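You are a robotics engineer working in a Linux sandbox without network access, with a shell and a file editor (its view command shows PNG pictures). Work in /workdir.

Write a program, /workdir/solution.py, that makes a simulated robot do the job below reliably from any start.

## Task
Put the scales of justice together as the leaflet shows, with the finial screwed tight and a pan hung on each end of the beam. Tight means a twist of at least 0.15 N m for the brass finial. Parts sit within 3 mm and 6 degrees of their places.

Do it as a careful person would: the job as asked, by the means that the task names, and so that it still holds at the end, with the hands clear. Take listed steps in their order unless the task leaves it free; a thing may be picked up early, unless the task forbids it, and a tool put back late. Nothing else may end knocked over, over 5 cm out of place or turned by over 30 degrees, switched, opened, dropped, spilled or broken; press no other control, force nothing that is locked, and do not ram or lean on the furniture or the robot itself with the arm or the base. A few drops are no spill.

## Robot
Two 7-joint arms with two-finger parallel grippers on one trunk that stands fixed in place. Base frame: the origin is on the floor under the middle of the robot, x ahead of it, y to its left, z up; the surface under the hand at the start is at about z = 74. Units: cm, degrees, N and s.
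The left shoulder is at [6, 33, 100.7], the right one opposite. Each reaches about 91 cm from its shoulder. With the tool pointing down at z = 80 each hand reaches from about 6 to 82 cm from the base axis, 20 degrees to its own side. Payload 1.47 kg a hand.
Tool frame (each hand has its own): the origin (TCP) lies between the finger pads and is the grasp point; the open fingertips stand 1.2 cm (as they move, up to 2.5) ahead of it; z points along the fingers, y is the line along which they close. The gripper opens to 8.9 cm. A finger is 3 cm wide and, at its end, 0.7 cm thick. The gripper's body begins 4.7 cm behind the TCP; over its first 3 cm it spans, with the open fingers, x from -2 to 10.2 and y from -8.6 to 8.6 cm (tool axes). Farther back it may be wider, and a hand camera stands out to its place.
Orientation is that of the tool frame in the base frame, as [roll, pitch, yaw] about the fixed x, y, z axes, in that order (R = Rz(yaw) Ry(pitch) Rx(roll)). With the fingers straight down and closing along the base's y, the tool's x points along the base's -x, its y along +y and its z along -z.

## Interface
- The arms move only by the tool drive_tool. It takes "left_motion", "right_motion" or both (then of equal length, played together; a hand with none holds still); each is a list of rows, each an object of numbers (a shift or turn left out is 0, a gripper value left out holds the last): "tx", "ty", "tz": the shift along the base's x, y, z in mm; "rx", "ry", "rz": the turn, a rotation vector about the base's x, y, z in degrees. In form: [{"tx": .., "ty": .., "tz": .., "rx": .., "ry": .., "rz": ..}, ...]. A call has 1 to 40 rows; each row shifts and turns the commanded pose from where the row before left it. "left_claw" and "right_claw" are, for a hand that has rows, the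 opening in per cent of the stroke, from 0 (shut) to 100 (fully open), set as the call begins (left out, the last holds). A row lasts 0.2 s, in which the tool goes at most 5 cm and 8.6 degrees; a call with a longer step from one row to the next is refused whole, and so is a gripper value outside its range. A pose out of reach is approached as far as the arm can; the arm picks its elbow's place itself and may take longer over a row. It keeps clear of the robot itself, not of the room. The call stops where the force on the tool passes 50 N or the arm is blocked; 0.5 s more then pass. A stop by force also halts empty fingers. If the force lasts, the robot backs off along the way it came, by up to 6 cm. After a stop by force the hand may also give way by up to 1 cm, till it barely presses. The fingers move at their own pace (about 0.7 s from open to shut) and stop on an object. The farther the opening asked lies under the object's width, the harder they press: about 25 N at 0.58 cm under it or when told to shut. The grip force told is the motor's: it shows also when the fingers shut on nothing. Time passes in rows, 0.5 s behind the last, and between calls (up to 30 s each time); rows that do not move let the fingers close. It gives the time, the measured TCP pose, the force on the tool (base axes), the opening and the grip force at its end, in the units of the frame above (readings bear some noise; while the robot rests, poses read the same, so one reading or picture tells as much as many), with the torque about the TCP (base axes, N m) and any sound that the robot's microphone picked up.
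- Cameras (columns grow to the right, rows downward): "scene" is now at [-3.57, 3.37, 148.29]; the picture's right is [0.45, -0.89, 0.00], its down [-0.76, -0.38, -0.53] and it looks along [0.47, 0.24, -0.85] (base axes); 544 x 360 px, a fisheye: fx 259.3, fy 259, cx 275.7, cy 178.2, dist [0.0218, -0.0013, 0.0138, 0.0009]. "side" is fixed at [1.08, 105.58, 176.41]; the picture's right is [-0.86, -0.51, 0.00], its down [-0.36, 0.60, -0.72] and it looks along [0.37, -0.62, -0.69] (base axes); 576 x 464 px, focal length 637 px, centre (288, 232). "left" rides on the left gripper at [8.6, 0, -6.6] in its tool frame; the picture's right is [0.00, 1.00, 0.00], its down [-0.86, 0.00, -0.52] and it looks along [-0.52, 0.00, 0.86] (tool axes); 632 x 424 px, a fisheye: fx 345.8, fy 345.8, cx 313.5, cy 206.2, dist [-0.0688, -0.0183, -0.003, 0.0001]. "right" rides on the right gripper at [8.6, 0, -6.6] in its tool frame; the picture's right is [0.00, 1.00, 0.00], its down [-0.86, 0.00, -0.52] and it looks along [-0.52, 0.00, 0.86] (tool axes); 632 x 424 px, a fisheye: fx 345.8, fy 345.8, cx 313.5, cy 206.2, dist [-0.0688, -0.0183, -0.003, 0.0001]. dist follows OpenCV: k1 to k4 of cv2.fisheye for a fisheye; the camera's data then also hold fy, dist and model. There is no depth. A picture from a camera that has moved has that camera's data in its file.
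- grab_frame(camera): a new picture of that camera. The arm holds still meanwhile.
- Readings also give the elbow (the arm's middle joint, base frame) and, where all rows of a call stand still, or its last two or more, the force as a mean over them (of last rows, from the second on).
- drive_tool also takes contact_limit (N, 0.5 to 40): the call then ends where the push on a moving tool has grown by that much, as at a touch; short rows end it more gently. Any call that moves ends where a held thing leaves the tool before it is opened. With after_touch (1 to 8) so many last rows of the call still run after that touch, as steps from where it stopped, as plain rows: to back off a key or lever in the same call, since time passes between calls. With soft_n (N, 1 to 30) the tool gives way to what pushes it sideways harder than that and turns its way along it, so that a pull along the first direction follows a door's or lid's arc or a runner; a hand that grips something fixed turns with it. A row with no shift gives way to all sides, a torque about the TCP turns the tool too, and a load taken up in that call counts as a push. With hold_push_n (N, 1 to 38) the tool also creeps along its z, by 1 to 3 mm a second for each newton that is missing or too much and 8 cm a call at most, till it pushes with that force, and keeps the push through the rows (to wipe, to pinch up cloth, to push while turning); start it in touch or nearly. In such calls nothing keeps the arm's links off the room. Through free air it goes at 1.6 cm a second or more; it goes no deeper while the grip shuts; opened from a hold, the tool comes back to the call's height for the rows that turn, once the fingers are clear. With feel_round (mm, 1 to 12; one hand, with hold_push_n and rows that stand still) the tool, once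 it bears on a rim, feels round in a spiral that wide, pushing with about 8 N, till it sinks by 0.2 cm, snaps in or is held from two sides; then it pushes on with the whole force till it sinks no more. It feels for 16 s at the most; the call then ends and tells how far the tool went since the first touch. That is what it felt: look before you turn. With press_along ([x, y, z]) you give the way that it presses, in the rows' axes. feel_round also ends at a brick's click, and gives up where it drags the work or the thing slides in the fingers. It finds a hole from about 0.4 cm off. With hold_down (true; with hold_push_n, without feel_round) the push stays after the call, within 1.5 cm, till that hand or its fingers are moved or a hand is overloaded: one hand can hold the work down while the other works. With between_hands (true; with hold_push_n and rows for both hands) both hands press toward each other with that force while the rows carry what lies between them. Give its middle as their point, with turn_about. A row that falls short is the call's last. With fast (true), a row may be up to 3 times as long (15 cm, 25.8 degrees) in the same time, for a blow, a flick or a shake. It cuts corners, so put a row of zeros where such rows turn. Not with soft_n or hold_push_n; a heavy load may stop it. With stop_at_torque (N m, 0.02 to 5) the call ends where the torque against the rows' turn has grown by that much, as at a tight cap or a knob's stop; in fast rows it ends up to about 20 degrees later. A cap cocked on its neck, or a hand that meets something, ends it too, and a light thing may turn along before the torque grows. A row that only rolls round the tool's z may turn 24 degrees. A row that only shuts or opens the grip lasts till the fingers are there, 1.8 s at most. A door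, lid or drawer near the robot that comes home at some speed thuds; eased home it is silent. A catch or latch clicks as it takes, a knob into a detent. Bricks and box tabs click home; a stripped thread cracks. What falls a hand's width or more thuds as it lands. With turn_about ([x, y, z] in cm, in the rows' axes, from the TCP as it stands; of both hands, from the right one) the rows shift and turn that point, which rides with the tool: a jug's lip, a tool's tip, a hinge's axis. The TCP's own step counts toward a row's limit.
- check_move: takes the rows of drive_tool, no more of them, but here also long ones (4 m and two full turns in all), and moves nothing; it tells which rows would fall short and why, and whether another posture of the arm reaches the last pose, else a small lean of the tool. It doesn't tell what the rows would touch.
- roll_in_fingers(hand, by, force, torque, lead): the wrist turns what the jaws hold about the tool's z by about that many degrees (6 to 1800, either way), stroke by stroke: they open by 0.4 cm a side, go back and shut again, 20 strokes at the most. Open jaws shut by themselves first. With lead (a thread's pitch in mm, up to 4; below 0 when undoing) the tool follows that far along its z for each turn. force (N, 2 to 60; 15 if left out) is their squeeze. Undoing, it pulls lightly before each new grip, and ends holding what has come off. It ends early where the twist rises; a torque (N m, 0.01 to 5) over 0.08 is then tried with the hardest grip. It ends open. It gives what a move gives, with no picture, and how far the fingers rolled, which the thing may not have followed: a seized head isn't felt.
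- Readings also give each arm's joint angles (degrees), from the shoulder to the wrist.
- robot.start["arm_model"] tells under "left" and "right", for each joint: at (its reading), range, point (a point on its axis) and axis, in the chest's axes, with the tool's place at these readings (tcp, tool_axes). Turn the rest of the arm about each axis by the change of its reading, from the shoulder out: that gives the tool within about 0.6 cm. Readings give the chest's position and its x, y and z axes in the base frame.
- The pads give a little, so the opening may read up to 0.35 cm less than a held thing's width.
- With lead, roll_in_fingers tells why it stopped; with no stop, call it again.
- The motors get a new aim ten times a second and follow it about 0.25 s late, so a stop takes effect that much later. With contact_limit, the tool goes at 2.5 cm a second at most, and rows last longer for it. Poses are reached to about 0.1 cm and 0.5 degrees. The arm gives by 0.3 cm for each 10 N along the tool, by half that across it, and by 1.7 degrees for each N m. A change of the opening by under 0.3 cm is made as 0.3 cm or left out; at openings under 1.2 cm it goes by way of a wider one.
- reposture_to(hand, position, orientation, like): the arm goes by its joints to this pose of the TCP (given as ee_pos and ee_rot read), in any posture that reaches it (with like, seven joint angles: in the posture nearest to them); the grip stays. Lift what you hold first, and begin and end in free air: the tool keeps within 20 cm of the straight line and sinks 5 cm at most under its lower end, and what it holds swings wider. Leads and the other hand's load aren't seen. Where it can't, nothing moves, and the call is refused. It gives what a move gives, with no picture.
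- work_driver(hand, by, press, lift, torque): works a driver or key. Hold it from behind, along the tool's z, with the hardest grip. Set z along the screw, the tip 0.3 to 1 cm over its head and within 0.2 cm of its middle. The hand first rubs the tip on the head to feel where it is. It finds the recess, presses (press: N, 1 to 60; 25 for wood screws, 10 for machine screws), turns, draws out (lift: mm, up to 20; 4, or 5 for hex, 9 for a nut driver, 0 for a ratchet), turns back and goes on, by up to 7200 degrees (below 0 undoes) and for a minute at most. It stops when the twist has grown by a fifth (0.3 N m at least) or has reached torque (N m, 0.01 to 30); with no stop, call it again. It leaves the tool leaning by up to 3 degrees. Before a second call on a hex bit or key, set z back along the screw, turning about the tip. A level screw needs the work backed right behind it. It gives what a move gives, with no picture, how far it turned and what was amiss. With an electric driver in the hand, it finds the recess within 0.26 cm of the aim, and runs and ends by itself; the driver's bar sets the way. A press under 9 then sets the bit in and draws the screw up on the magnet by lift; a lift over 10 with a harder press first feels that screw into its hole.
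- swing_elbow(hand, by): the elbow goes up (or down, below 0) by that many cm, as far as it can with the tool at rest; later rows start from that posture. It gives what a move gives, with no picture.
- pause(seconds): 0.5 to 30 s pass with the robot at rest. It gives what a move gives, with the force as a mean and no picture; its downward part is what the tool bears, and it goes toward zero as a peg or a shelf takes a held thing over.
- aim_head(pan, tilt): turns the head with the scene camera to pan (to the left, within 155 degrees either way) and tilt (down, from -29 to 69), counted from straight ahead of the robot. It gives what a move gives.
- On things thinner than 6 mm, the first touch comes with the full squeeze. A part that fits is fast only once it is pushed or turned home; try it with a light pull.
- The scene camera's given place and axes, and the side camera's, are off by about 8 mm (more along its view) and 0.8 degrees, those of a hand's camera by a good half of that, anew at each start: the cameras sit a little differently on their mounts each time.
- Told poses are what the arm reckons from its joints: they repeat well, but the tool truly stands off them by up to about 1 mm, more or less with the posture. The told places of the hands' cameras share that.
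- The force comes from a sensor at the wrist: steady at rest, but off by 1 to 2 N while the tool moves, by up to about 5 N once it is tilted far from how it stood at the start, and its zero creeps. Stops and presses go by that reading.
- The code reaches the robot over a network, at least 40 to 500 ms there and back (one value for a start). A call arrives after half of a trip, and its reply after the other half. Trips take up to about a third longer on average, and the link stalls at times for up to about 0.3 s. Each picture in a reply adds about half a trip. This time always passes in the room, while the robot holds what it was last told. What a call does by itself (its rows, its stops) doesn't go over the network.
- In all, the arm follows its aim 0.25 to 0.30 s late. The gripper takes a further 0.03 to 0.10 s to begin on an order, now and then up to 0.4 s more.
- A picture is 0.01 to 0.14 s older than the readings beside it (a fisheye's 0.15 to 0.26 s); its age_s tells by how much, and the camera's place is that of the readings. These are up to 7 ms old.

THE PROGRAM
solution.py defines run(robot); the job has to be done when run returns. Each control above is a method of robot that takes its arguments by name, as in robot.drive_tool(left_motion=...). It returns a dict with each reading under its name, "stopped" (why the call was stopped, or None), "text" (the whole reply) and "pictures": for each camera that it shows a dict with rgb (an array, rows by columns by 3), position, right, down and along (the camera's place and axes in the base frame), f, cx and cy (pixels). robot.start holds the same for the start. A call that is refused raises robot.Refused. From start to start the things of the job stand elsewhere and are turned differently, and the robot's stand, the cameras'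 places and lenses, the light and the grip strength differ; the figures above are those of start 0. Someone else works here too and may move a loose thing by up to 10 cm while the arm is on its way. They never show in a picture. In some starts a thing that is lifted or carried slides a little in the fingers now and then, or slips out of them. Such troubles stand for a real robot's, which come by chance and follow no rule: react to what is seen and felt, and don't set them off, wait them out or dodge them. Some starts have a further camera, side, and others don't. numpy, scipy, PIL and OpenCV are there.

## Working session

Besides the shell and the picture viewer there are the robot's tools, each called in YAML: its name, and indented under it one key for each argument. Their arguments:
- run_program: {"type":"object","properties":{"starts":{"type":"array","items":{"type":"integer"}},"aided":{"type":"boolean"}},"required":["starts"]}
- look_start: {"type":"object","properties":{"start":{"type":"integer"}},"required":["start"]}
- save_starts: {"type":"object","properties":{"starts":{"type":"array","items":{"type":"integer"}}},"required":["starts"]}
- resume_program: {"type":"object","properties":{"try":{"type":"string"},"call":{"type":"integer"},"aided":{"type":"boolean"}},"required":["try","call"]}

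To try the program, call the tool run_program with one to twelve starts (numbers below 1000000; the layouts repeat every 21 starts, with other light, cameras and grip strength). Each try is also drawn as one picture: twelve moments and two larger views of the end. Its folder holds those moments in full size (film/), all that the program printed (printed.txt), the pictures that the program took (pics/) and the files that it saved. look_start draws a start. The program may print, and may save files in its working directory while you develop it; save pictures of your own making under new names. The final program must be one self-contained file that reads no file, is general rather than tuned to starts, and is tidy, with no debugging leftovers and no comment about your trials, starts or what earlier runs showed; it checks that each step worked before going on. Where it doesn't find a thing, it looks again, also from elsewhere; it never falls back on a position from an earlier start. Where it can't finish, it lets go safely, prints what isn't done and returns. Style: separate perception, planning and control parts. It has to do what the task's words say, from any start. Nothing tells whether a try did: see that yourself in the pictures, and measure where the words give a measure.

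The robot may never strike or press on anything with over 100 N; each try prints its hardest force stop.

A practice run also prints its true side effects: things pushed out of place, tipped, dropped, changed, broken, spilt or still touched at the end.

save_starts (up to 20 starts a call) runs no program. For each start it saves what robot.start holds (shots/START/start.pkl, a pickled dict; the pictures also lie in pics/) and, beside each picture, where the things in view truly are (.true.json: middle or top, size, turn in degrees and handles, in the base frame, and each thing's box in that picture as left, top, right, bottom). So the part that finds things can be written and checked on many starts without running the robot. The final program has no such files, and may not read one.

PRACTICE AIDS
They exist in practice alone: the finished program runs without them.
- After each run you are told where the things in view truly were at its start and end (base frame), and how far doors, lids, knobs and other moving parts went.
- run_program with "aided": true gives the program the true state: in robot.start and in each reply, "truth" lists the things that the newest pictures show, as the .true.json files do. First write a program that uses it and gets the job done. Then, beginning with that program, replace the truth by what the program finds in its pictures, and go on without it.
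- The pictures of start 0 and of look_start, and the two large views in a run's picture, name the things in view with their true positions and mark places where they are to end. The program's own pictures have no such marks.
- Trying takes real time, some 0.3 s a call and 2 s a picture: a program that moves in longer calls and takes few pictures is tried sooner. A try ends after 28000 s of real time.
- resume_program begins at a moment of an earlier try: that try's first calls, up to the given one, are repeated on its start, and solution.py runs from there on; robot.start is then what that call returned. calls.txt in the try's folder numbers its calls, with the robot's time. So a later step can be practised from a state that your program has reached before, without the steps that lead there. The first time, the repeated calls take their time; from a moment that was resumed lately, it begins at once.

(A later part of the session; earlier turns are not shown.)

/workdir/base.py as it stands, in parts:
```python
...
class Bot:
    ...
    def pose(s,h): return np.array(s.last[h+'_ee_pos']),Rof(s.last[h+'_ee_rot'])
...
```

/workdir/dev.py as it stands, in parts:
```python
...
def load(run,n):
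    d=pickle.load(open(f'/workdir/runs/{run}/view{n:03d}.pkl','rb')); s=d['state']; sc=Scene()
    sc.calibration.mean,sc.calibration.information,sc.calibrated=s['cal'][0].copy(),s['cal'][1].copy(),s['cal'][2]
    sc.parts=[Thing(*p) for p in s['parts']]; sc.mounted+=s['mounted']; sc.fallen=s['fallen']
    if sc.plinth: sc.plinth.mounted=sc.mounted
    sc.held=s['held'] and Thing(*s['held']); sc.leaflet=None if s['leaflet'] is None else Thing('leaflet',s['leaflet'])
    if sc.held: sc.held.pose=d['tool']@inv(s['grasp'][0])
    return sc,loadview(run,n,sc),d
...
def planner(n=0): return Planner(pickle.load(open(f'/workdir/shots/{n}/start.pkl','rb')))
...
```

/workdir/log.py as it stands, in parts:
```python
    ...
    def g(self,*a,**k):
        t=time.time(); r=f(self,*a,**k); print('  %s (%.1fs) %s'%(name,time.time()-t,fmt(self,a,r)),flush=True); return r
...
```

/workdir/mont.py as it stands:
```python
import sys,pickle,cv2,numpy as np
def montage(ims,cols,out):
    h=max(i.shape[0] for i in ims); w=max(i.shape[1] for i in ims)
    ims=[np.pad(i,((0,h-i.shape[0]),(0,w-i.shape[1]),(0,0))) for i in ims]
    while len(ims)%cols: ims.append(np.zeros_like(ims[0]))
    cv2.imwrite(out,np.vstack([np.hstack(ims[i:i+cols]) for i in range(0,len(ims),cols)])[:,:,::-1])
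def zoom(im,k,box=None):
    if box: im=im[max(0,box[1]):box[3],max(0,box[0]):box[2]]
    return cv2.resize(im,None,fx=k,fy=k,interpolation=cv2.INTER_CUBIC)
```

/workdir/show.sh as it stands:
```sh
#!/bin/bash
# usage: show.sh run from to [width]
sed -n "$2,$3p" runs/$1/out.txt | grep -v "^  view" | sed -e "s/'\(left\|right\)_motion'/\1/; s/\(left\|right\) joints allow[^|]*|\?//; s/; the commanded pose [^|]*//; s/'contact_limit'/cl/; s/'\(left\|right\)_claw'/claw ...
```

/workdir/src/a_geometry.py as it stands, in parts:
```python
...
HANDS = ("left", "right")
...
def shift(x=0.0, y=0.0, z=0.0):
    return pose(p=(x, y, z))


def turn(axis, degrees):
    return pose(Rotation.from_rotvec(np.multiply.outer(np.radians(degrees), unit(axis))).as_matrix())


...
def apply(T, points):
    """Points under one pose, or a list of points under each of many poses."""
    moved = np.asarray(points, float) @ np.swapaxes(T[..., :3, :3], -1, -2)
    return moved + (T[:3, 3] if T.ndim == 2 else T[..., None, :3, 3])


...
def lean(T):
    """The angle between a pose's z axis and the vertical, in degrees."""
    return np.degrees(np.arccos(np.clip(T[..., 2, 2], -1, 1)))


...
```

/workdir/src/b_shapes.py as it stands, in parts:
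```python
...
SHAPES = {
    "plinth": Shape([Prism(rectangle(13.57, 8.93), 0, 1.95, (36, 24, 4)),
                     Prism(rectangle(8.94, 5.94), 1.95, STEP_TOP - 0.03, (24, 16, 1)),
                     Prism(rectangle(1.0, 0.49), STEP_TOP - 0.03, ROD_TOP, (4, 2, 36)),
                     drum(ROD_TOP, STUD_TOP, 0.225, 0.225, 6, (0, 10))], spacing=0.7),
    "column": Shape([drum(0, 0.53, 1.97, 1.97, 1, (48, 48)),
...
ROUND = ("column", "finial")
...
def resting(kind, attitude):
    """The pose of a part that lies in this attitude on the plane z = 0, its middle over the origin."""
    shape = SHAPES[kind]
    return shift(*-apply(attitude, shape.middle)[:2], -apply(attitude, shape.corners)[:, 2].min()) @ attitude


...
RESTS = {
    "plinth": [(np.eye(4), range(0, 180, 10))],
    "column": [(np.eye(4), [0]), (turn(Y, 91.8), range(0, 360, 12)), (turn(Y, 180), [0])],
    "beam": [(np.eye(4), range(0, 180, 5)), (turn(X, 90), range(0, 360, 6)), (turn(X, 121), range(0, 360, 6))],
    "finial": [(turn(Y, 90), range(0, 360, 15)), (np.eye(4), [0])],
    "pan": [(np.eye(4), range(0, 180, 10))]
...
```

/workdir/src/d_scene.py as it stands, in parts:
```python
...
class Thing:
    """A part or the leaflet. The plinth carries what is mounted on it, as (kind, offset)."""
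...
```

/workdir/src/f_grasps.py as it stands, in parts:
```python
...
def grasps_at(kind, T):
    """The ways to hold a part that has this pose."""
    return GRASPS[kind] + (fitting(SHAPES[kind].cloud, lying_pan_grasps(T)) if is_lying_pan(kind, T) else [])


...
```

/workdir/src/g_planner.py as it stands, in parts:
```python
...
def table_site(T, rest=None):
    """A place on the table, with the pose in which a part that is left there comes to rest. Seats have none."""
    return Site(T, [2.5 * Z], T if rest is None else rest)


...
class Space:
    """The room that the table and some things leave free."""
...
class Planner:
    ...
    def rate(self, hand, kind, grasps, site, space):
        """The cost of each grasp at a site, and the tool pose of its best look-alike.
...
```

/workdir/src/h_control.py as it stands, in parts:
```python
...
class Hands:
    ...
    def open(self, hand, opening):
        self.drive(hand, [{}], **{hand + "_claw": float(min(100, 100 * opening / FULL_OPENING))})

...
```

run_program:
  starts: [63,64,65,66,67,68,69,70,71,72,73,74]
  aided: true

```text
start 63: the program ran to its end; ended at 144 s after 55 calls; force stops 0; side effects: none; picture: runs/027_start63/film.png
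truly, at the start (base frame, cm): marble plinth middle [66.9, 18.5, 82.2], turned -72.0 degrees; reeded column middle [76.3, 30.9, 79.5], turned -131.0 degrees; balance beam middle [46.7, 16.6, 75.2], turned 3.0 degrees; hanging pan middle [59.5, 62.9, 78.3], turned -24.0 degrees; hanging pan middle [54.7, -2.0, 78.3], turned 138.0 degrees; brass finial middle [66.5, 37.7, 75.2], turned 56.0 degrees
truly, at the end (base frame, cm): marble plinth middle [66.9, 18.5, 82.2], turned -72.0 degrees; reeded column middle [82.4, 39.0, 75.7], turned 132.0 degrees; balance beam middle [46.7, 16.6, 75.2], turned 3.0 degrees; hanging pan middle [59.5, 62.9, 78.3], turned -24.0 degrees; hanging pan middle [54.7, -2.0, 78.3], turned 138.0 degrees; brass finial middle [66.5, 37.7, 75.2], turned 56.0 degrees
column DROP | column is out of reach | column is out of reach | column is out of reach | column is out of reach | column is out of reach | column is out of reach | column is out of reach | column is out of reach | column is out of reach | column is out of reach | column is out of reach | column is out of reach | column is out of reach | column is out of reach | column is out of reach | column is out of reach | column is out of reach | column is out of reach | column is out of reach | column is out of reach | column is out of reach | column is out of reach | Not done: column, beam, finial, tightening, pan, pan, inspection
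VERDICT FAIL [37.39 92.  ]

start 64: the program ran to its end; ended at 529 s after 185 calls; force stops 0; side effects: none; picture: runs/027_start64/film.png
truly, at the start (base frame, cm): marble plinth middle [59.0, 25.1, 82.2], turned 112.0 degrees; reeded column middle [57.7, 39.0, 79.5], turned 55.0 degrees; balance beam middle [57.7, -1.6, 75.2], turned 73.0 degrees; hanging pan middle [42.3, 24.2, 78.3], turned -116.0 degrees; hanging pan middle [73.9, 27.4, 78.3], turned -65.0 degrees; brass finial middle [69.0, 59.1, 75.2], turned 104.0 degrees
truly, at the end (base frame, cm): marble plinth middle [53.4, 17.6, 82.2], turned 110.0 degrees; reeded column middle [53.4, 17.6, 82.5], turned -13.0 degrees; balance beam middle [53.4, 17.6, 89.2], turned -70.0 degrees; hanging pan middle [50.5, 25.5, 85.8], turned -71.0 degrees; hanging pan middle [56.2, 9.6, 85.8], turned -71.0 degrees; brass finial middle [53.4, 17.6, 90.9], turned 175.0 degrees
The scales are put together.
VERDICT OK [0.11 1.  ]

start 65: the program ran to its end; ended at 602 s after 186 calls; force stops 0; side effects: none; picture: runs/027_start65/film.png
truly, at the start (base frame, cm): marble plinth middle [47.4, -6.8, 82.2], turned 146.0 degrees; reeded column middle [79.7, 44.4, 79.5], turned 61.0 degrees; balance beam middle [69.8, -5.7, 75.2], turned 145.0 degrees; hanging pan middle [76.9, 32.2, 78.3], turned -74.0 degrees; hanging pan middle [76.3, 19.1, 78.3], turned -119.0 degrees; brass finial middle [48.8, 16.7, 75.2], turned -136.0 degrees
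truly, at the end (base frame, cm): marble plinth middle [47.4, -6.8, 82.2], turned 146.0 degrees; reeded column middle [47.4, -6.8, 82.5], turned 12.0 degrees; balance beam middle [47.4, -6.7, 89.2], turned 146.0 degrees; hanging pan middle [40.2, -2.0, 85.8], turned -33.0 degrees; hanging pan middle [54.4, -11.4, 85.8], turned -34.0 degrees; brass finial middle [47.4, -6.8, 90.9], turned 101.0 degrees
The scales are put together.
VERDICT OK [0.16 1.  ]

start 66: the program ran to its end; ended at 889 s after 345 calls; force stops 0; side effects: none; picture: runs/027_start66/film.png
truly, at the start (base frame, cm): marble plinth middle [50.8, 32.4, 82.2], turned -134.0 degrees; reeded column middle [72.1, 12.8, 79.5], turned -125.0 degrees; balance beam middle [66.4, 0.4, 75.2], turned -41.0 degrees; hanging pan middle [53.4, 11.2, 78.3], turned 86.0 degrees; hanging pan middle [44.3, -15.0, 78.3], turned -26.0 degrees; brass finial middle [77.0, 28.8, 75.2], turned -13.0 degrees
truly, at the end (base frame, cm): marble plinth middle [50.7, 32.4, 82.2], turned -134.0 degrees; reeded column middle [50.7, 32.4, 82.5], turned 126.0 degrees; balance beam middle [50.7, 32.4, 89.2], turned 46.0 degrees; hanging pan middle [44.9, 26.4, 85.8], turned 45.0 degrees; hanging pan middle [56.7, 38.5, 85.8], turned -132.0 degrees; brass finial middle [50.7, 32.4, 90.9], turned -83.0 degrees
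column DROP | column DROP | finial DROP | pan DROP | The scales are put together.
VERDICT OK [0.16 2.  ]

start 67: the program ran to its end; ended at 532 s after 179 calls; force stops 0; side effects: none; picture: runs/027_start67/film.png
truly, at the start (base frame, cm): marble plinth middle [66.0, 13.1, 82.2], turned -96.0 degrees; reeded column middle [71.7, 30.9, 79.5], turned -142.0 degrees; balance beam middle [61.3, -6.2, 75.2], turned 104.0 degrees; hanging pan middle [72.3, 40.7, 78.3], turned 85.0 degrees; hanging pan middle [48.2, 18.5, 78.3], turned -33.0 degrees; brass finial middle [61.7, 53.0, 75.2], turned -1.0 degrees
truly, at the end (base frame, cm): marble plinth middle [66.0, 13.1, 82.2], turned -96.0 degrees; reeded column middle [66.0, 13.0, 82.5], turned -79.0 degrees; balance beam middle [66.0, 13.2, 89.2], turned -96.0 degrees; hanging pan middle [66.8, 21.5, 85.8], turned 84.0 degrees; hanging pan middle [65.1, 4.7, 85.8], turned -96.0 degrees; brass finial middle [66.0, 13.1, 90.9], turned 164.0 degrees
The scales are put together.
VERDICT OK [0.1 0. ]

start 68: the program ran to its end; ended at 520 s after 176 calls; force stops 0; side effects: none; picture: runs/027_start68/film.png
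truly, at the start (base frame, cm): marble plinth middle [76.4, 19.8, 82.2], turned 98.0 degrees; reeded column middle [70.9, 7.6, 79.5], turned 5.0 degrees; balance beam middle [66.6, -5.0, 75.2], turned 168.0 degrees; hanging pan middle [59.0, 33.8, 78.3], turned -142.0 degrees; hanging pan middle [66.1, -25.1, 78.3], turned -56.0 degrees; brass finial middle [53.4, 25.1, 75.2], turned 134.0 degrees
truly, at the end (base frame, cm): marble plinth middle [73.4, 19.9, 82.2], turned 97.0 degrees; reeded column middle [73.5, 19.9, 82.5], turned 13.0 degrees; balance beam middle [73.4, 19.9, 89.2], turned 97.0 degrees; hanging pan middle [72.4, 28.3, 85.8], turned -85.0 degrees; hanging pan middle [74.5, 11.5, 85.8], turned -83.0 degrees; brass finial middle [73.4, 19.9, 90.9], turned 155.0 degrees
The scales are put together.
VERDICT OK [0.1 2. ]

start 69: the program ran to its end; ended at 647 s after 203 calls; force stops 0; side effects: none; picture: runs/027_start69/film.png
truly, at the start (base frame, cm): marble plinth middle [65.4, 21.3, 82.2], turned 159.0 degrees; reeded column middle [46.3, 24.5, 79.5], turned 150.0 degrees; balance beam middle [71.1, -4.0, 75.2], turned 85.0 degrees; hanging pan middle [57.0, 37.0, 78.3], turned -1.0 degrees; hanging pan middle [61.5, -3.2, 78.3], turned -38.0 degrees; brass finial middle [79.7, 13.8, 75.2], turned 76.0 degrees
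truly, at the end (base frame, cm): marble plinth middle [65.4, 21.3, 82.2], turned 159.0 degrees; reeded column middle [65.5, 21.3, 82.5], turned 136.0 degrees; balance beam middle [65.4, 21.3, 89.2], turned 158.0 degrees; hanging pan middle [73.3, 18.1, 85.8], turned -22.0 degrees; hanging pan middle [57.4, 24.4, 85.8], turned -21.0 degrees; brass finial middle [65.4, 21.3, 90.9], turned -180.0 degrees
The scales are put together.
VERDICT OK [0.16 1.  ]

start 70: the program ran to its end; ended at 467 s after 172 calls; force stops 0; side effects: none; picture: runs/027_start70/film.png
truly, at the start (base frame, cm): marble plinth middle [70.0, 1.7, 82.2], turned 91.0 degrees; reeded column middle [76.5, 22.6, 79.5], turned -10.0 degrees; balance beam middle [44.3, 5.9, 75.2], turned -154.0 degrees; hanging pan middle [54.1, 31.8, 78.3], turned -88.0 degrees; hanging pan middle [47.4, -10.6, 78.3], turned -79.0 degrees; brass finial middle [68.2, 37.8, 75.2], turned 127.0 degrees
truly, at the end (base frame, cm): marble plinth middle [69.5, 9.1, 82.2], turned 92.0 degrees; reeded column middle [69.5, 9.1, 82.5], turned -9.0 degrees; balance beam middle [69.5, 9.1, 89.2], turned 92.0 degrees; hanging pan middle [69.2, 17.6, 85.8], turned -88.0 degrees; hanging pan middle [69.8, 0.6, 85.8], turned -88.0 degrees; brass finial middle [69.5, 9.1, 90.9], turned -159.0 degrees
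plinth is not where it was | The scales are put together.
VERDICT OK [0.01 0.  ]

start 71: the program ran to its end; ended at 523 s after 177 calls; force stops 0; side effects: none; picture: runs/027_start71/film.png
truly, at the start (base frame, cm): marble plinth middle [59.8, 11.3, 82.2], turned -63.0 degrees; reeded column middle [80.1, 11.6, 79.5], turned -24.0 degrees; balance beam middle [69.2, -11.7, 75.2], turned -145.0 degrees; hanging pan middle [78.1, 28.7, 78.3], turned 44.0 degrees; hanging pan middle [62.3, -29.7, 78.3], turned -35.0 degrees; brass finial middle [61.3, 42.0, 75.2], turned 83.0 degrees
truly, at the end (base frame, cm): marble plinth middle [59.8, 11.4, 82.2], turned -63.0 degrees; reeded column middle [59.7, 11.3, 82.5], turned -73.0 degrees; balance beam middle [59.8, 11.4, 89.2], turned -63.0 degrees; hanging pan middle [56.0, 18.9, 85.8], turned 116.0 degrees; hanging pan middle [63.6, 3.7, 85.8], turned -64.0 degrees; brass finial middle [59.8, 11.4, 90.9], turned 143.0 degrees
The scales are put together.
VERDICT OK [0.14 1.  ]

start 72: the program ran to its end; ended at 535 s after 182 calls; force stops 0; side effects: none; picture: runs/027_start72/film.png
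truly, at the start (base frame, cm): marble plinth middle [56.6, 5.9, 82.2], turned -1.0 degrees; reeded column middle [55.9, 17.3, 79.5], turned 136.0 degrees; balance beam middle [69.5, -7.7, 75.2], turned -81.0 degrees; hanging pan middle [48.5, 30.1, 78.3], turned 147.0 degrees; hanging pan middle [58.3, -15.9, 78.3], turned 143.0 degrees; brass finial middle [39.8, 24.6, 75.2], turned 14.0 degrees
truly, at the end (base frame, cm): marble plinth middle [56.6, 5.9, 82.2], turned -1.0 degrees; reeded column middle [56.6, 5.9, 82.5], turned 134.0 degrees; balance beam middle [56.6, 5.9, 89.2], turned -1.0 degrees; hanging pan middle [65.1, 5.7, 85.8], turned 0.0 degrees; hanging pan middle [48.1, 6.1, 85.8], turned 179.0 degrees; brass finial middle [56.6, 5.9, 90.9], turned 155.0 degrees
The scales are put together.
VERDICT OK [0.05 1.  ]

start 73: the program ran to its end; ended at 508 s after 166 calls; force stops 0; side effects: none; picture: runs/027_start73/film.png
truly, at the start (base frame, cm): marble plinth middle [66.7, 11.3, 82.2], turned 93.0 degrees; reeded column middle [61.9, -13.9, 79.5], turned -134.0 degrees; balance beam middle [73.3, -11.7, 75.2], turned -101.0 degrees; hanging pan middle [66.6, 37.2, 78.3], turned -84.0 degrees; hanging pan middle [60.0, -23.4, 78.3], turned -54.0 degrees; brass finial middle [61.6, 23.7, 75.2], turned 106.0 degrees
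truly, at the end (base frame, cm): marble plinth middle [66.7, 11.3, 82.2], turned 93.0 degrees; reeded column middle [66.8, 11.3, 82.5], turned 160.0 degrees; balance beam middle [66.7, 11.3, 89.2], turned -86.0 degrees; hanging pan middle [66.1, 19.7, 85.8], turned -87.0 degrees; hanging pan middle [67.3, 2.8, 85.8], turned -87.0 degrees; brass finial middle [66.7, 11.3, 90.9], turned -140.0 degrees
The scales are put together.
VERDICT OK [0.18 1.  ]

start 74: the program ran to its end; ended at 623 s after 212 calls; force stops 0; side effects: none; picture: runs/027_start74/film.png
truly, at the start (base frame, cm): marble plinth middle [64.3, 18.4, 82.2], turned 158.0 degrees; reeded column middle [43.7, 28.6, 79.5], turned 103.0 degrees; balance beam middle [63.5, -17.8, 75.2], turned -148.0 degrees; hanging pan middle [73.5, 30.8, 78.3], turned 97.0 degrees; hanging pan middle [79.2, 4.1, 78.3], turned -95.0 degrees; brass finial middle [73.1, 42.7, 75.2], turned 90.0 degrees
truly, at the end (base frame, cm): marble plinth middle [64.3, 18.4, 82.2], turned 159.0 degrees; reeded column middle [64.3, 18.4, 82.5], turned 84.0 degrees; balance beam middle [64.3, 18.4, 89.2], turned 158.0 degrees; hanging pan middle [56.5, 21.5, 85.8], turned 159.0 degrees; hanging pan middle [72.2, 15.3, 85.8], turned -22.0 degrees; brass finial middle [64.3, 18.4, 90.9], turned 117.0 degrees
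The scales are put together.
VERDICT OK [0.15 1.  ]
```

```bash
cd /workdir; ./show.sh 027_start63 30 95 260 | grep -v "_confirm"; ls runs/027_start63/*.pkl | tail -1
```

```text
  survey (26.6s) plinth [66.92 18.46 73.98] yaw 108.0 lean 0.0; pan [54.63 -1.96 73.98] yaw 138.5 lean 0.0; column [76.43 30.89 73.98] yaw -0.0 lean 0.0; pan [59.61 63.23 73.98] yaw 154.9 lean 0.0; beam [46.65 16.68 73.96] yaw 2.9 lean 0.0; finial [65.51 36.27
  workable (4.2s) [66.92 18.46 73.98] yaw 108.0 lean 0.0 True
  choose (3.6s) column cost 4.7 left w3.20 tool [76.27 30.89 85.43] tilt 12 -> seat [66.92 18.46 76.98] yaw 108.0 lean 0.0
   #25 t=64 drive {left: 1 claw: 51.7} -> p[58.03 31.98 103.02] r[-180.0 -15.0 -90.1] F[-0.1 0.3 0.0] w4.64 J[-36 10 34 97 10 75 -95] 
  route (0.2s) to [74.61 30.89 93.25]: 31
   #26 t=68 drive {left: 15} -> p[74.61 30.9 93.25] r[-179.8 -12.1 -0.2] F[0.2 -0.2 0.1] w4.64 J[-9 37 15 76 -12 57 8] 
   #29 t=70 drive {left: 1} -> p[74.72 30.93 92.27] r[-179.9 -12.0 0.2] F[0.0 -0.1 -0.1] w4.64 J[-9 37 15 76 -12 56 8] 
   #30 t=74 drive {left: 16 cl: 6.0} -> p[76.11 30.97 85.36] r[-179.9 -12.0 0.2] F[0.1 -0.1 0.1] w4.64 J[-8 44 14 76 -13 49 9] 
   #31 t=75 drive {left: 1 claw: 0.0} -> p[76.11 30.9 85.44] r[-179.9 -12.0 0.3] F[0.1 0.0 -0.1] w3.23 J[-8 44 14 76 -13 49 9] 
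  route (0.4s) to [ 66.87  18.61 103.83]: 32
   #32 t=77 drive {left: 17} -> p[75.79 30.24 103.48] r[-179.8 -11.8 -2.6] F[0.1 0.0 0.1] w0.00 J[-5 40 14 52 -10 76 4]  heard: thud | stopped in row 7 (left hand): the held thing left the tool
the column has left the fingers
   #33 t=79 drive {left: 1 claw: 100.0} -> p[75.79 30.23 103.49] r[-179.8 -11.7 -2.6] F[0.1 -0.3 -0.1] w8.90 J[-5 41 14 52 -10 76 4] 
  route (0.2s) to [ 58.  40. 103.]: 26
   #34 t=81 drive {left: 9} -> p[58.0 40.05 102.97] r[180.0 -35.3 0.0] F[-0.1 -0.3 0.0] w8.90 J[-21 -12 12 134 18 24 -22] 
  route (0.3s) to [ 58.  24. 103.]: 38
   #37 t=86 drive {left: 16} -> p[57.97 24.03 103.02] r[179.9 -15.1 90.1] F[-0.1 -0.7 0.1] w8.90 J[-6 14 25 91 -20 82 113] 
  route (0.2s) to [ 58.  32. 103.]: 59
   #40 t=94 drive {left: 27} -> p[58.02 31.99 102.95] r[-179.9 -15.0 -90.2] F[0.4 0.4 0.1] w8.90 J[-40 11 39 97 9 75 -95] 
  route (0.1s) to [ 44.  52. 108.]: 26
   #43 t=99 drive {left: 15} -> p[44.01 52.02 108.0] r[179.9 -0.1 -0.1] F[0.0 -0.1 0.1] w8.90 J[-57 -12 27 110 6 81 -32] 
   #44 t=100 repos {'hand': 'left' 'position': [44.0 52.0 108.0]} -> p[43.98 52.05 107.99] r[179.9 -0.1 -0.2] F[-0.1 0.0 0.0] w8.90 J[-27 -10 0 110 0 81 -27] 
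  route (0.1s) to [ 58.  -8. 103.]: 44
   #45 t=105 drive {right: 17} -> p[58.03 -7.97 102.99] r[-180.0 -34.7 -0.2] F[0.0 0.1 -0.1] w8.90 J[-2 0 31 118 -30 34 50] 
  route (0.1s) to [ 58.  -6. 103.]: 19
   #48 t=109 drive {right: 12} -> p[57.96 -6.01 103.0] r[-179.7 -12.0 -70.1] F[0.1 0.2 0.4] w8.90 J[12 26 28 75 -24 86 111] 
  route (0.1s) to [ 58.  -6. 103.]: 56
   #51 t=116 drive {right: 27} -> p[58.0 -5.96 103.02] r[179.9 -15.1 110.2] F[0.1 0.3 0.1] w8.90 J[-24 36 67 80 -19 79 -71] 
  survey (8.1s) plinth [66.92 18.46 73.98] yaw 108.0 lean 0.0; pan [54.62 -1.97 73.98] yaw -42.0 lean 0.0; column [78.65 35.08 75.97] yaw -134.3 lean 91.8; pan [59.6  63.21 73.98] yaw 154.3 lean 0.0; beam [46.64 16.69 73.96] yaw 2.9 lean 0.0; finial [65.51 36.
  choose (0.0s) None
  drag (0.0s) None
  choose (0.0s) None
  drag (0.0s) None
  choose (0.0s) None
  drag (0.1s) None
  choose (0.0s) None
  drag (0.1s) None
  choose (0.0s) None
  drag (0.1s) None
  drag (0.1s) None
the column is out of reach
  choose (0.0s) None
  drag (0.1s) None
  choose (0.0s) None
  drag (0.1s) None
  choose (0.0s) None
  drag (0.1s) None
  choose (0.0s) None
  drag (0.1s) None
  choose (0.0s) None
runs/027_start63/view013.pkl
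```

View /workdir/runs/027_start63/film.png

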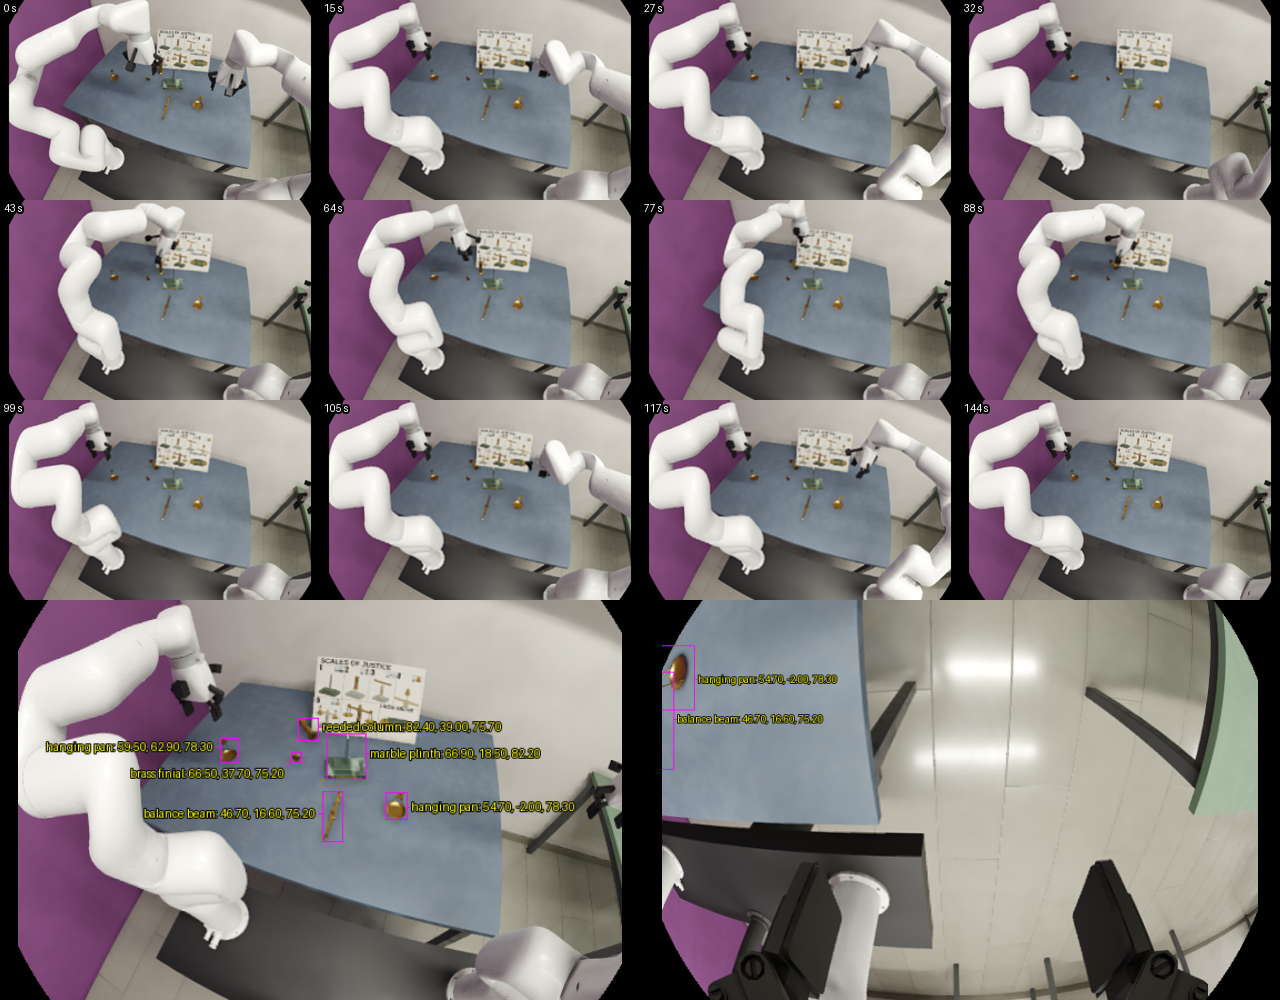

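```bash
cd /workdir; cat > cover.py <<'E'
import os; os.environ['OMP_NUM_THREADS']='1'
from dev import *
P=planner(0); sp=Space([],74.0); sp.cloud=np.array([(0,0,-1e3),(1,0,-1e3)]); 
for kind,idx in eval(sys.argv[1]):
    att=RESTS[kind][idx][0]; print(kind,idx,'lean %.0f'%lean(att),' T: carried, d: dragged only; columns: heading 0..345')
    for x in range(76,96,2):
        row=''
        for yaw in range(0,360,15) if lean(att)>1 or kind not in ROUND else [0]:
            T=shift(x,25,74)@turn(Z,yaw)@resting(kind,att); gs=grasps_at(kind,T)
            ok=np.isfinite(P.rate('left',kind,gs,table_site(T),sp)[0]); c=np.array([g.carries for g in gs])
            row+='T' if (ok&c).any() else 'd' if ok.any() else '.'
        print('  ',x,row,flush=True)
        if set(row)=={'.'}: break
E
(python3 cover.py "[('column',1),('column',0),('finial',0),('finial',1)]" > v/m0.txt 2>&1 &); timeout 560 python3 cover.py "[('beam',0),('beam',1),('beam',2),('pan',0),('pan',1)]" > v/m1.txt 2>&1; sleep 10; cat v/m0.txt v/m1.txt; grep -h -o "leaflet \[[^]]*\] yaw [-0-9.]*" runs/027*/out.txt | awk '!s[int($2*1) substr($2,2,2) int($3)]++' | head -20
```

```text
column 1 lean 92  T: carried, d: dragged only; columns: heading 0..345
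   76 TTTTTTTTTTTTTTTTTTTTTTTT
   78 TTTTTTTTTTTTTTTTTTTTTTTT
   80 TTTTTTTTTTTTTTTTTTTTTTTT
   82 TTTTTTTTTTTTTTTTTTTTTTTT
   84 TTTTTTTTTTTTTTTTTT.TTTTT
   86 TTTT....TTTTTTTTT...TTTT
   88 TTT......TTTTTT.......TT
   90 TT........TTTTT........T
   92 ..........TTTT..........
   94 ........................
column 0 lean 0  T: carried, d: dragged only; columns: heading 0..345
   76 T
   78 T
   80 T
   82 T
   84 T
   86 T
   88 T
   90 T
   92 T
   94 T
finial 0 lean 90  T: carried, d: dragged only; columns: heading 0..345
   76 TTTTTTTTTTTTTTTTTTTTTTTT
   78 TTTTTTTTTTTTTTTTTTTTTTTT
   80 TTTTTTTTTTTTTTTTTTTTTTTT
   82 TTTTTTTTTTTTTTTTTTTTTTTT
   84 TTTTTTTTTTTTTTTTTTTTTTTT
   86 TTTTTTTTTTTTTTTTTTTTTTTT
   88 TTTTTTTTTTTTTTT.TTTT.TTT
   90 TT.TTTTTTTTTTTT.......TT
   92 T...TTTT..TTTT.........T
   94 ........................
finial 1 lean 0  T: carried, d: dragged only; columns: heading 0..345
   76 T
   78 T
   80 T
   82 T
   84 T
   86 T
   88 T
   90 T
   92 T
   94 T
beam 0 lean 0  T: carried, d: dragged only; columns: heading 0..345
   76 TTTTTTTTTTTTTTTTTTTTTTTT
   78 TTTTTddTTTTTTTTTTddTTTTT
   80 TTTTTddTTTTTTTTTTddTTTTT
   82 TTTTTdddTTTTTTTTTdddTTTT
   84 TTTTddddTTTTTTTTddddTTTT
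   86 TTTTdddddTTTTTTTdddddTTT
   88 TTTddddddTTTTTTddddddTTT
   90 TTddddddddTTTTddddddddTT
   92 TddddddddddTTddddddddddT
   94 ddddd..dddddddddd..ddddd
beam 1 lean 90  T: carried, d: dragged only; columns: heading 0..345
   76 TTTTTTTTTTTTTTTTTTTTTTTT
   78 TTTTTddTTTTTTTTTd..dTTTT
   80 TTTdd..ddTTTTdddd..ddddT
   82 ddddd...dddddddd....dddd
   84 dddd....ddddddd......ddd
   86 ddd......dddddd......ddd
   88 dd........dddd........dd
   90 ........................
beam 2 lean 121  T: carried, d: dragged only; columns: heading 0..345
   76 TdddddddddddTTTTTTTTTTTT
   78 ddddddddddddTTTTTTTTTTTT
   80 ddddd..dddddTTTTTTTTTTTT
   82 ddddd...dddddTTTTTTTTTTd
   84 dddd....dddddTTTTTTTTTTd
   86 ddd......dddddTTTTTTTTdd
   88 dd........dddd.TTTTTT.dd
   90 ........................
pan 0 lean 0  T: carried, d: dragged only; columns: heading 0..345
   76 TTTTTTTTTTTTTTTTTTTTTTTT
   78 TTTTTTTTTTTTTTTTTTTTTTTT
   80 TTTTTTTTTTTTTTTTTTTTTTTT
   82 TTTTTTTTTTTTTTTTTTTTTTTT
   84 TTTTTTTTTTTTTTTTTTTTTTTT
   86 TTTTTTTTTTTTTTTTTTTTTTTT
   88 TTTTTTTTTTTTTTTTTTTTTTTT
   90 TTTTTTTTTTTTTTTTTTTTTTTT
   92 TTTTTTTTTTTTTTTTTTTTTTTT
   94 ........................
pan 1 lean 107  T: carried, d: dragged only; columns: heading 0..345
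   76 ddddddTTTTTddTTTTTdddddd
   78 dddddddTTTTddTTTTddddddd
   80 dddddddTTTTddTTTTddddddd
   82 ddddddddTTTddTTTdddddddd
   84 dddddddddTTddTTTdddddddd
   86 ddddddddddTddTTddddddddd
   88 dddddddddddddTdddddddddd
   90 ddddd..............ddddd
   92 dddd................dddd
   94 dd....................dd
leaflet [85.5  16.   73.98] yaw 12.0
leaflet [84.   11.5  73.98] yaw 0.0
leaflet [85.5  30.   73.95] yaw 4.5
leaflet [86.5  16.   73.98] yaw 3.0
leaflet [85.   28.5  73.98] yaw 9.0
leaflet [87.5 14.5 74. ] yaw -4.5
leaflet [88.5  17.   73.98] yaw 4.5
leaflet [84.5  30.5  73.99] yaw 0.0
leaflet [92.   14.   73.98] yaw 7.5
leaflet [82.5  -1.   73.99] yaw 7.5
leaflet [89.   -0.5  73.97] yaw 7.5
leaflet [88.  8. 74.] yaw 6.0
```

```bash
cd /workdir; cat > cover.py <<'E'
import os; os.environ['OMP_NUM_THREADS']='1'
from dev import *
P=planner(0); lay=pickle.load(open('layouts.pkl','rb'))
for kind,idx in eval(sys.argv[1]):
    rng=np.random.default_rng(0); att=RESTS[kind][idx][0]; res={}
    for n in range(int(sys.argv[2])):
        L=Thing('leaflet',dict(lay[n%21])['leaflet']); sp=Space([L],74.0)
        T=turn(Z,rng.uniform(0,360))@resting(kind,att); gap=(0.1,1.0,3.0)[n%3]
        T=L.pose@shift(-gap-apply(T,SHAPES[kind].corners)[:,0].max(),rng.uniform(-21,21))@T; T[2,3]+=74-L.pose[2,3]
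        gs=grasps_at(kind,T); c=np.array([g.carries for g in gs])
        ok=np.isfinite(np.minimum(*[P.rate(h,kind,gs,table_site(T),sp)[0] for h in HANDS]))
        res[gap]=res.get(gap,'')+('T' if (ok&c).any() else 'd' if ok.any() else '.')
    print(kind,idx,' '.join('%s:%s'%x for x in res.items()),flush=True)
E
(python3 cover.py "[('column',1),('column',0),('finial',0),('finial',1),('pan',0)]" 90 > v/m0.txt 2>&1 &); timeout 560 python3 cover.py "[('beam',0),('beam',1),('beam',2),('pan',1)]" 90 > v/m1.txt 2>&1; sleep 10; cat v/m0.txt v/m1.txt
```

```text
column 1 0.1:.T.TT.TTTTTTTTTTTTT.TTTTTTTTTT 1.0:TTTTTTTTTTTTTTTTT.TTTTTTTT.TTT 3.0:TTTTTTTTT.TTTTTTTTTTTTT.TTTTTT
column 0 0.1:TTTTTTTTTTTTTTTTTTTTTTTTTTTTTT 1.0:TTTTTTTTTTTTTTTTTTTTTTTTTTTTTT 3.0:TTTTTTTTTTTTTTTTTTTTTTTTTTTTTT
finial 0 0.1:.T.T..TTT.TTTTTTTTT.TTTTTTTTTT 1.0:TTTTTTTTTTTTTTTTTTT.TTTTTT.TTT 3.0:TTTTTTTTT.TTTTTT.TTTTTT.TTTTTT
finial 1 0.1:TTTTTTTTTTTTTTTTTTTTTTTTTTTTTT 1.0:TTTTTTTTTTTTTTTTTTTTTTTTTTTTTT 3.0:TTTTTTTTTTTTTTTTTTTTTTT.TTTTTT
pan 0 0.1:TTTTTTTTTTTTTTTTTTTTTTTTTTTTTT 1.0:TTTTTTTTTTTTTTTTTTTTTTTTTTTTTT 3.0:TTTTTTTTTTTTTTTTTTTTTTTTTTTTTT
beam 0 0.1:dTdTTdTTTdTdTTTTTTTdTTTTTTTTTT 1.0:TTdTTTTTTTTTTddTTdTTTTTTTTddTT 3.0:TdTddTTdTdTTTTTTTTdTdTTdTTTdTT
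beam 1 0.1:.T.dd.T.T.T.TTTTdTT.ddddTddTTT 1.0:TT.dTdTT.Td.d..TT.ddTddTdT..TT 3.0:d.d..TT.d.dTTTTTdT.d.Td.TdT.dT
beam 2 0.1:TTTdTTTTd.d.TTdTdTdTdTTdTdTTTT 1.0:TTTdTdTdTdd.TTTTT.TTTddTddTTdT 3.0:TTTTTTT.T.dTTTdTdTTT.TT.ddd.dT
pan 1 0.1:dTddddddd.TdddddddddTdddTddddd 1.0:dTdddddTdTddTdddd.ddddTTddddTT 3.0:dddddTTdd.TTTTdd.ddddTddTTTdTd
```

```bash
cd /workdir && ls && wc -l src/*.py && cat src/f_grasps.py
```

```text
__pycache__
base.py
build.sh
cover.py
dev.py
ed.py
exp1.py
exp2.py
exp3.py
exp4.py
exp5.py
fit1.py
fit2.py
fitdev.py
kin.py
layouts.pkl
log.py
mock.py
mont.py
pans.py
pics
rect.py
runs
shots
show.sh
solution.py
src
start0
t.py
t2.py
t3.py
v
xlib.py
   108 src/a_geometry.py
   238 src/b_shapes.py
   270 src/c_vision.py
   477 src/d_scene.py
    91 src/e_kinematics.py
   139 src/f_grasps.py
   362 src/g_planner.py
   102 src/h_control.py
   609 src/i_job.py
  2396 total
# ---------------------------------------------------------------------------
# Planning: the ways to hold each part
# ---------------------------------------------------------------------------

Grasp = namedtuple("Grasp", "tool width cost carries")   # tool: its pose in the part's frame


def pinch(width, tip, tilt, cost, frame=np.eye(4), carries=True):
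    """A grasp along the frame's y, either way round.

    The hand leans from the frame's z towards its x, with the middle of the
    fingertips at tip (x, z). A grasp that does not carry only serves to drag."""
    tool = frame @ shift(tip[0], 0, tip[1]) @ turn(Y, tilt) @ turn(X, 180) @ shift(z=-fingertip(width))
    return [Grasp(tool @ turn(Z, spin), width, cost, carries) for spin in (0, 180)]


def sine_cosine(degrees):
    return np.array([np.sin(np.radians(degrees)), np.cos(np.radians(degrees))])


def plinth_grasps():
    """By the rod, else by the stud or the finial once the rod is covered."""
    for tilt in (0, 20, 40, 55):
        sine, cosine = sine_cosine(tilt)
        for azimuth, width in ((0, 0.5), (90, 1.0)):
            yield from pinch(width, (-sine, 12.5 - cosine), tilt, tilt / 60 + 1 - width, turn(Z, azimuth), False)
        for azimuth in range(0, 180, 30):
            for width, cost in ((0.45, 3), (2 * FINIAL_RADIUS, 6)):
                tip = (-FINGER_HALF_WIDTH * cosine * (tilt > 0), FINIAL_SEAT + 0.25 + FINGER_HALF_WIDTH * sine)
                yield from pinch(width, tip, tilt, tilt / 60 + cost, turn(Z, azimuth), False)


def column_grasps():
    for tilt in (0, 12, 25, 40):
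        yield from pinch(3.2, (0, 10.7) - 1.7 * sine_cosine(tilt), tilt, tilt / 60)
    for tilt in (45, 60, 75, 90, 110, 130):
        for bite in (1.2, 0.6):
            yield from pinch(2.55, (0, 6.0) - bite * sine_cosine(tilt), tilt, 2.2 - bite)


def beam_grasps():
    for tilt in (0, 15, 30, 45):
        tip = (-min(1.1, tilt / 23), 0.2 + FINGER_HALF_WIDTH * sine_cosine(tilt)[0])
        yield from pinch(1.95, tip, tilt, (tilt / 25) ** 2)
    for side in (90, -90):
        for bite in (0.55, 0.1):
            yield from pinch(BEAM_HEIGHT, (3.6, -bite), 0, 2 - bite, shift(z=BEAM_HEIGHT / 2) @ turn(X, side))
    for side in (90, -90, 121, -121):
        for tilt, bite in ((0, 0.75), (20, 0.3), (-20, 0.3)):
            yield from pinch(1.15, (3.6, -bite), tilt, 2 - bite, shift(z=BEAM_HEIGHT / 2) @ turn(X, side), False)
    for azimuth in (45, 65, 90, 115, 135, 225, 245, 270, 295, 315):
        for tilt in (20, 30, 40):
            yield from pinch(0.4, (0, 1.15 + tilt / 110), tilt, tilt / 20, shift(PIN_SPAN) @ turn(Z, azimuth), False)


def finial_grasps():
    width = 2 * FINIAL_RADIUS
    for tilt in (0, 15):
        yield from pinch(width, (0, 0.4 + tilt / 50), tilt, tilt / 30)
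    for tilt, floors in ((30, [-0.3, 0.15]), (45, [-0.3, 0.15]), (60, [-0.3, 0.15]), (75, [0.15]), (90, [-0.6]),
                         (110, [-0.3]), (130, [0.4])):
        for floor in floors:
            sine, cosine = FINGER_HALF_WIDTH * np.abs(sine_cosine(tilt))
            overlap = FINIAL_DRUM - floor - min(sine, 0.9) * (tilt < 70)
            yield from pinch(width, (0.2 - FINIAL_RADIUS + cosine, floor + sine), tilt, max(0.0, 1.5 - overlap))
    for aside in (0, 0.8):
        yield from pinch(FINIAL_HEIGHT, (aside, -0.35), 0, 2.5, shift(z=FINIAL_HEIGHT / 2) @ turn(X, 90))


def pan_grasps():
    for azimuth in range(0, 180, 15):
        for tilt in (0, 12, 25, 40):
            for low in (BOSS_BOTTOM + 0.2, BOSS_BOTTOM + 0.45):
                cost = tilt / 50 + abs(azimuth - 90) / 45 + 3 * (low - BOSS_BOTTOM - 0.2)
                yield from pinch(2.2, (0, low), tilt, cost, turn(Z, azimuth))


def is_lying_pan(kind, T):
    return kind == "pan" and lean(T) > 45


def upper_side(T):
    """The turn about a lying part's own axis that points its x upward."""
    return turn(Z, np.degrees(np.arctan2(T[2, 1], T[2, 0])))


def lying_pan_grasps(T):
    """By the boss, from the side that is up, as deep as the fingers can go; across the dish for dragging.

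    A pan can only be stood up if that leaves the hand's camera over the fingers."""
    for azimuth in (0, 18, -18, 32, -32):
        for tilt in (65, 85, 105, 125, 145):
            yield from pinch(6.75, (0, 0.8) - 0.7 * sine_cosine(tilt), tilt, 1, upper_side(T) @ turn(Z, azimuth), False)
    floor = apply(T, SHAPES["pan"].corners)[:, 2].min() + 0.11
    ends = [(side * FINGER_HALF_WIDTH, 0, fingertip(2.2)) for side in (1, -1)]
    for tilt in (50, 62, 74, 84, 92):
        sine, cosine = sine_cosine(tilt)
        for aside in (-1.0, -0.5, 0, 0.5, 0.85, 1.15, 1.45):
            for bite in np.arange(1.0, 0.15, -0.05):
                tip = (-aside * cosine - bite * sine, (BOSS_BOTTOM + BOSS_TOP) / 2 + aside * sine - bite * cosine)
                grasps = pinch(2.2, tip, tilt, 1.8 - 1.5 * bite, upper_side(T))
                if apply(T @ grasps[0].tool, ends)[:, 2].min() > floor:
                    yield from (grasp._replace(carries=grasp.tool[2, 0] > 0) for grasp in grasps)
                    break


def finial_grip(plinth):
    """Where the TCP has to be to roll the finial by its drum, for this pose of the plinth."""
    return apply(plinth, (THREAD_TOP + 0.45 + fingertip(2 * FINIAL_RADIUS)) * Z)


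def box_distance(points, boxes):
    """How far each point lies outside the nearest box, along the axis where that is most."""
    middles, halves = boxes.mean(-1), np.diff(boxes)[..., 0] / 2
    return np.min([(np.abs(points - middle) - half).max(-1) for middle, half in zip(middles, halves)], axis=0)


def fitting(cloud, grasps):
    """The grasps in which a part's points touch nothing of the hand but the pads."""
    return [g for g in grasps if box_distance(apply(inv(g.tool), cloud), hand_boxes(g.width + 0.3)).min() > 0.02]


GRASPS = {kind: fitting(SHAPES[kind].cloud, grasps) for kind, grasps in (
    ("plinth", plinth_grasps()), ("column", column_grasps()), ("beam", beam_grasps()),
    ("finial", finial_grasps()), ("pan", pan_grasps()))}


def grasps_at(kind, T):
    """The ways to hold a part that has this pose."""
    return GRASPS[kind] + (fitting(SHAPES[kind].cloud, lying_pan_grasps(T)) if is_lying_pan(kind, T) else [])


def renewed(grasp, tool, thing):
    """A grasp that was planned with this tool pose, for the part as measured since: a lying pan may have rolled."""
    if not is_lying_pan(thing.kind, thing.pose):
        return grasp
    return grasp._replace(tool=upper_side(thing.pose) @ inv(upper_side(tool @ inv(grasp.tool))) @ grasp.tool)
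```

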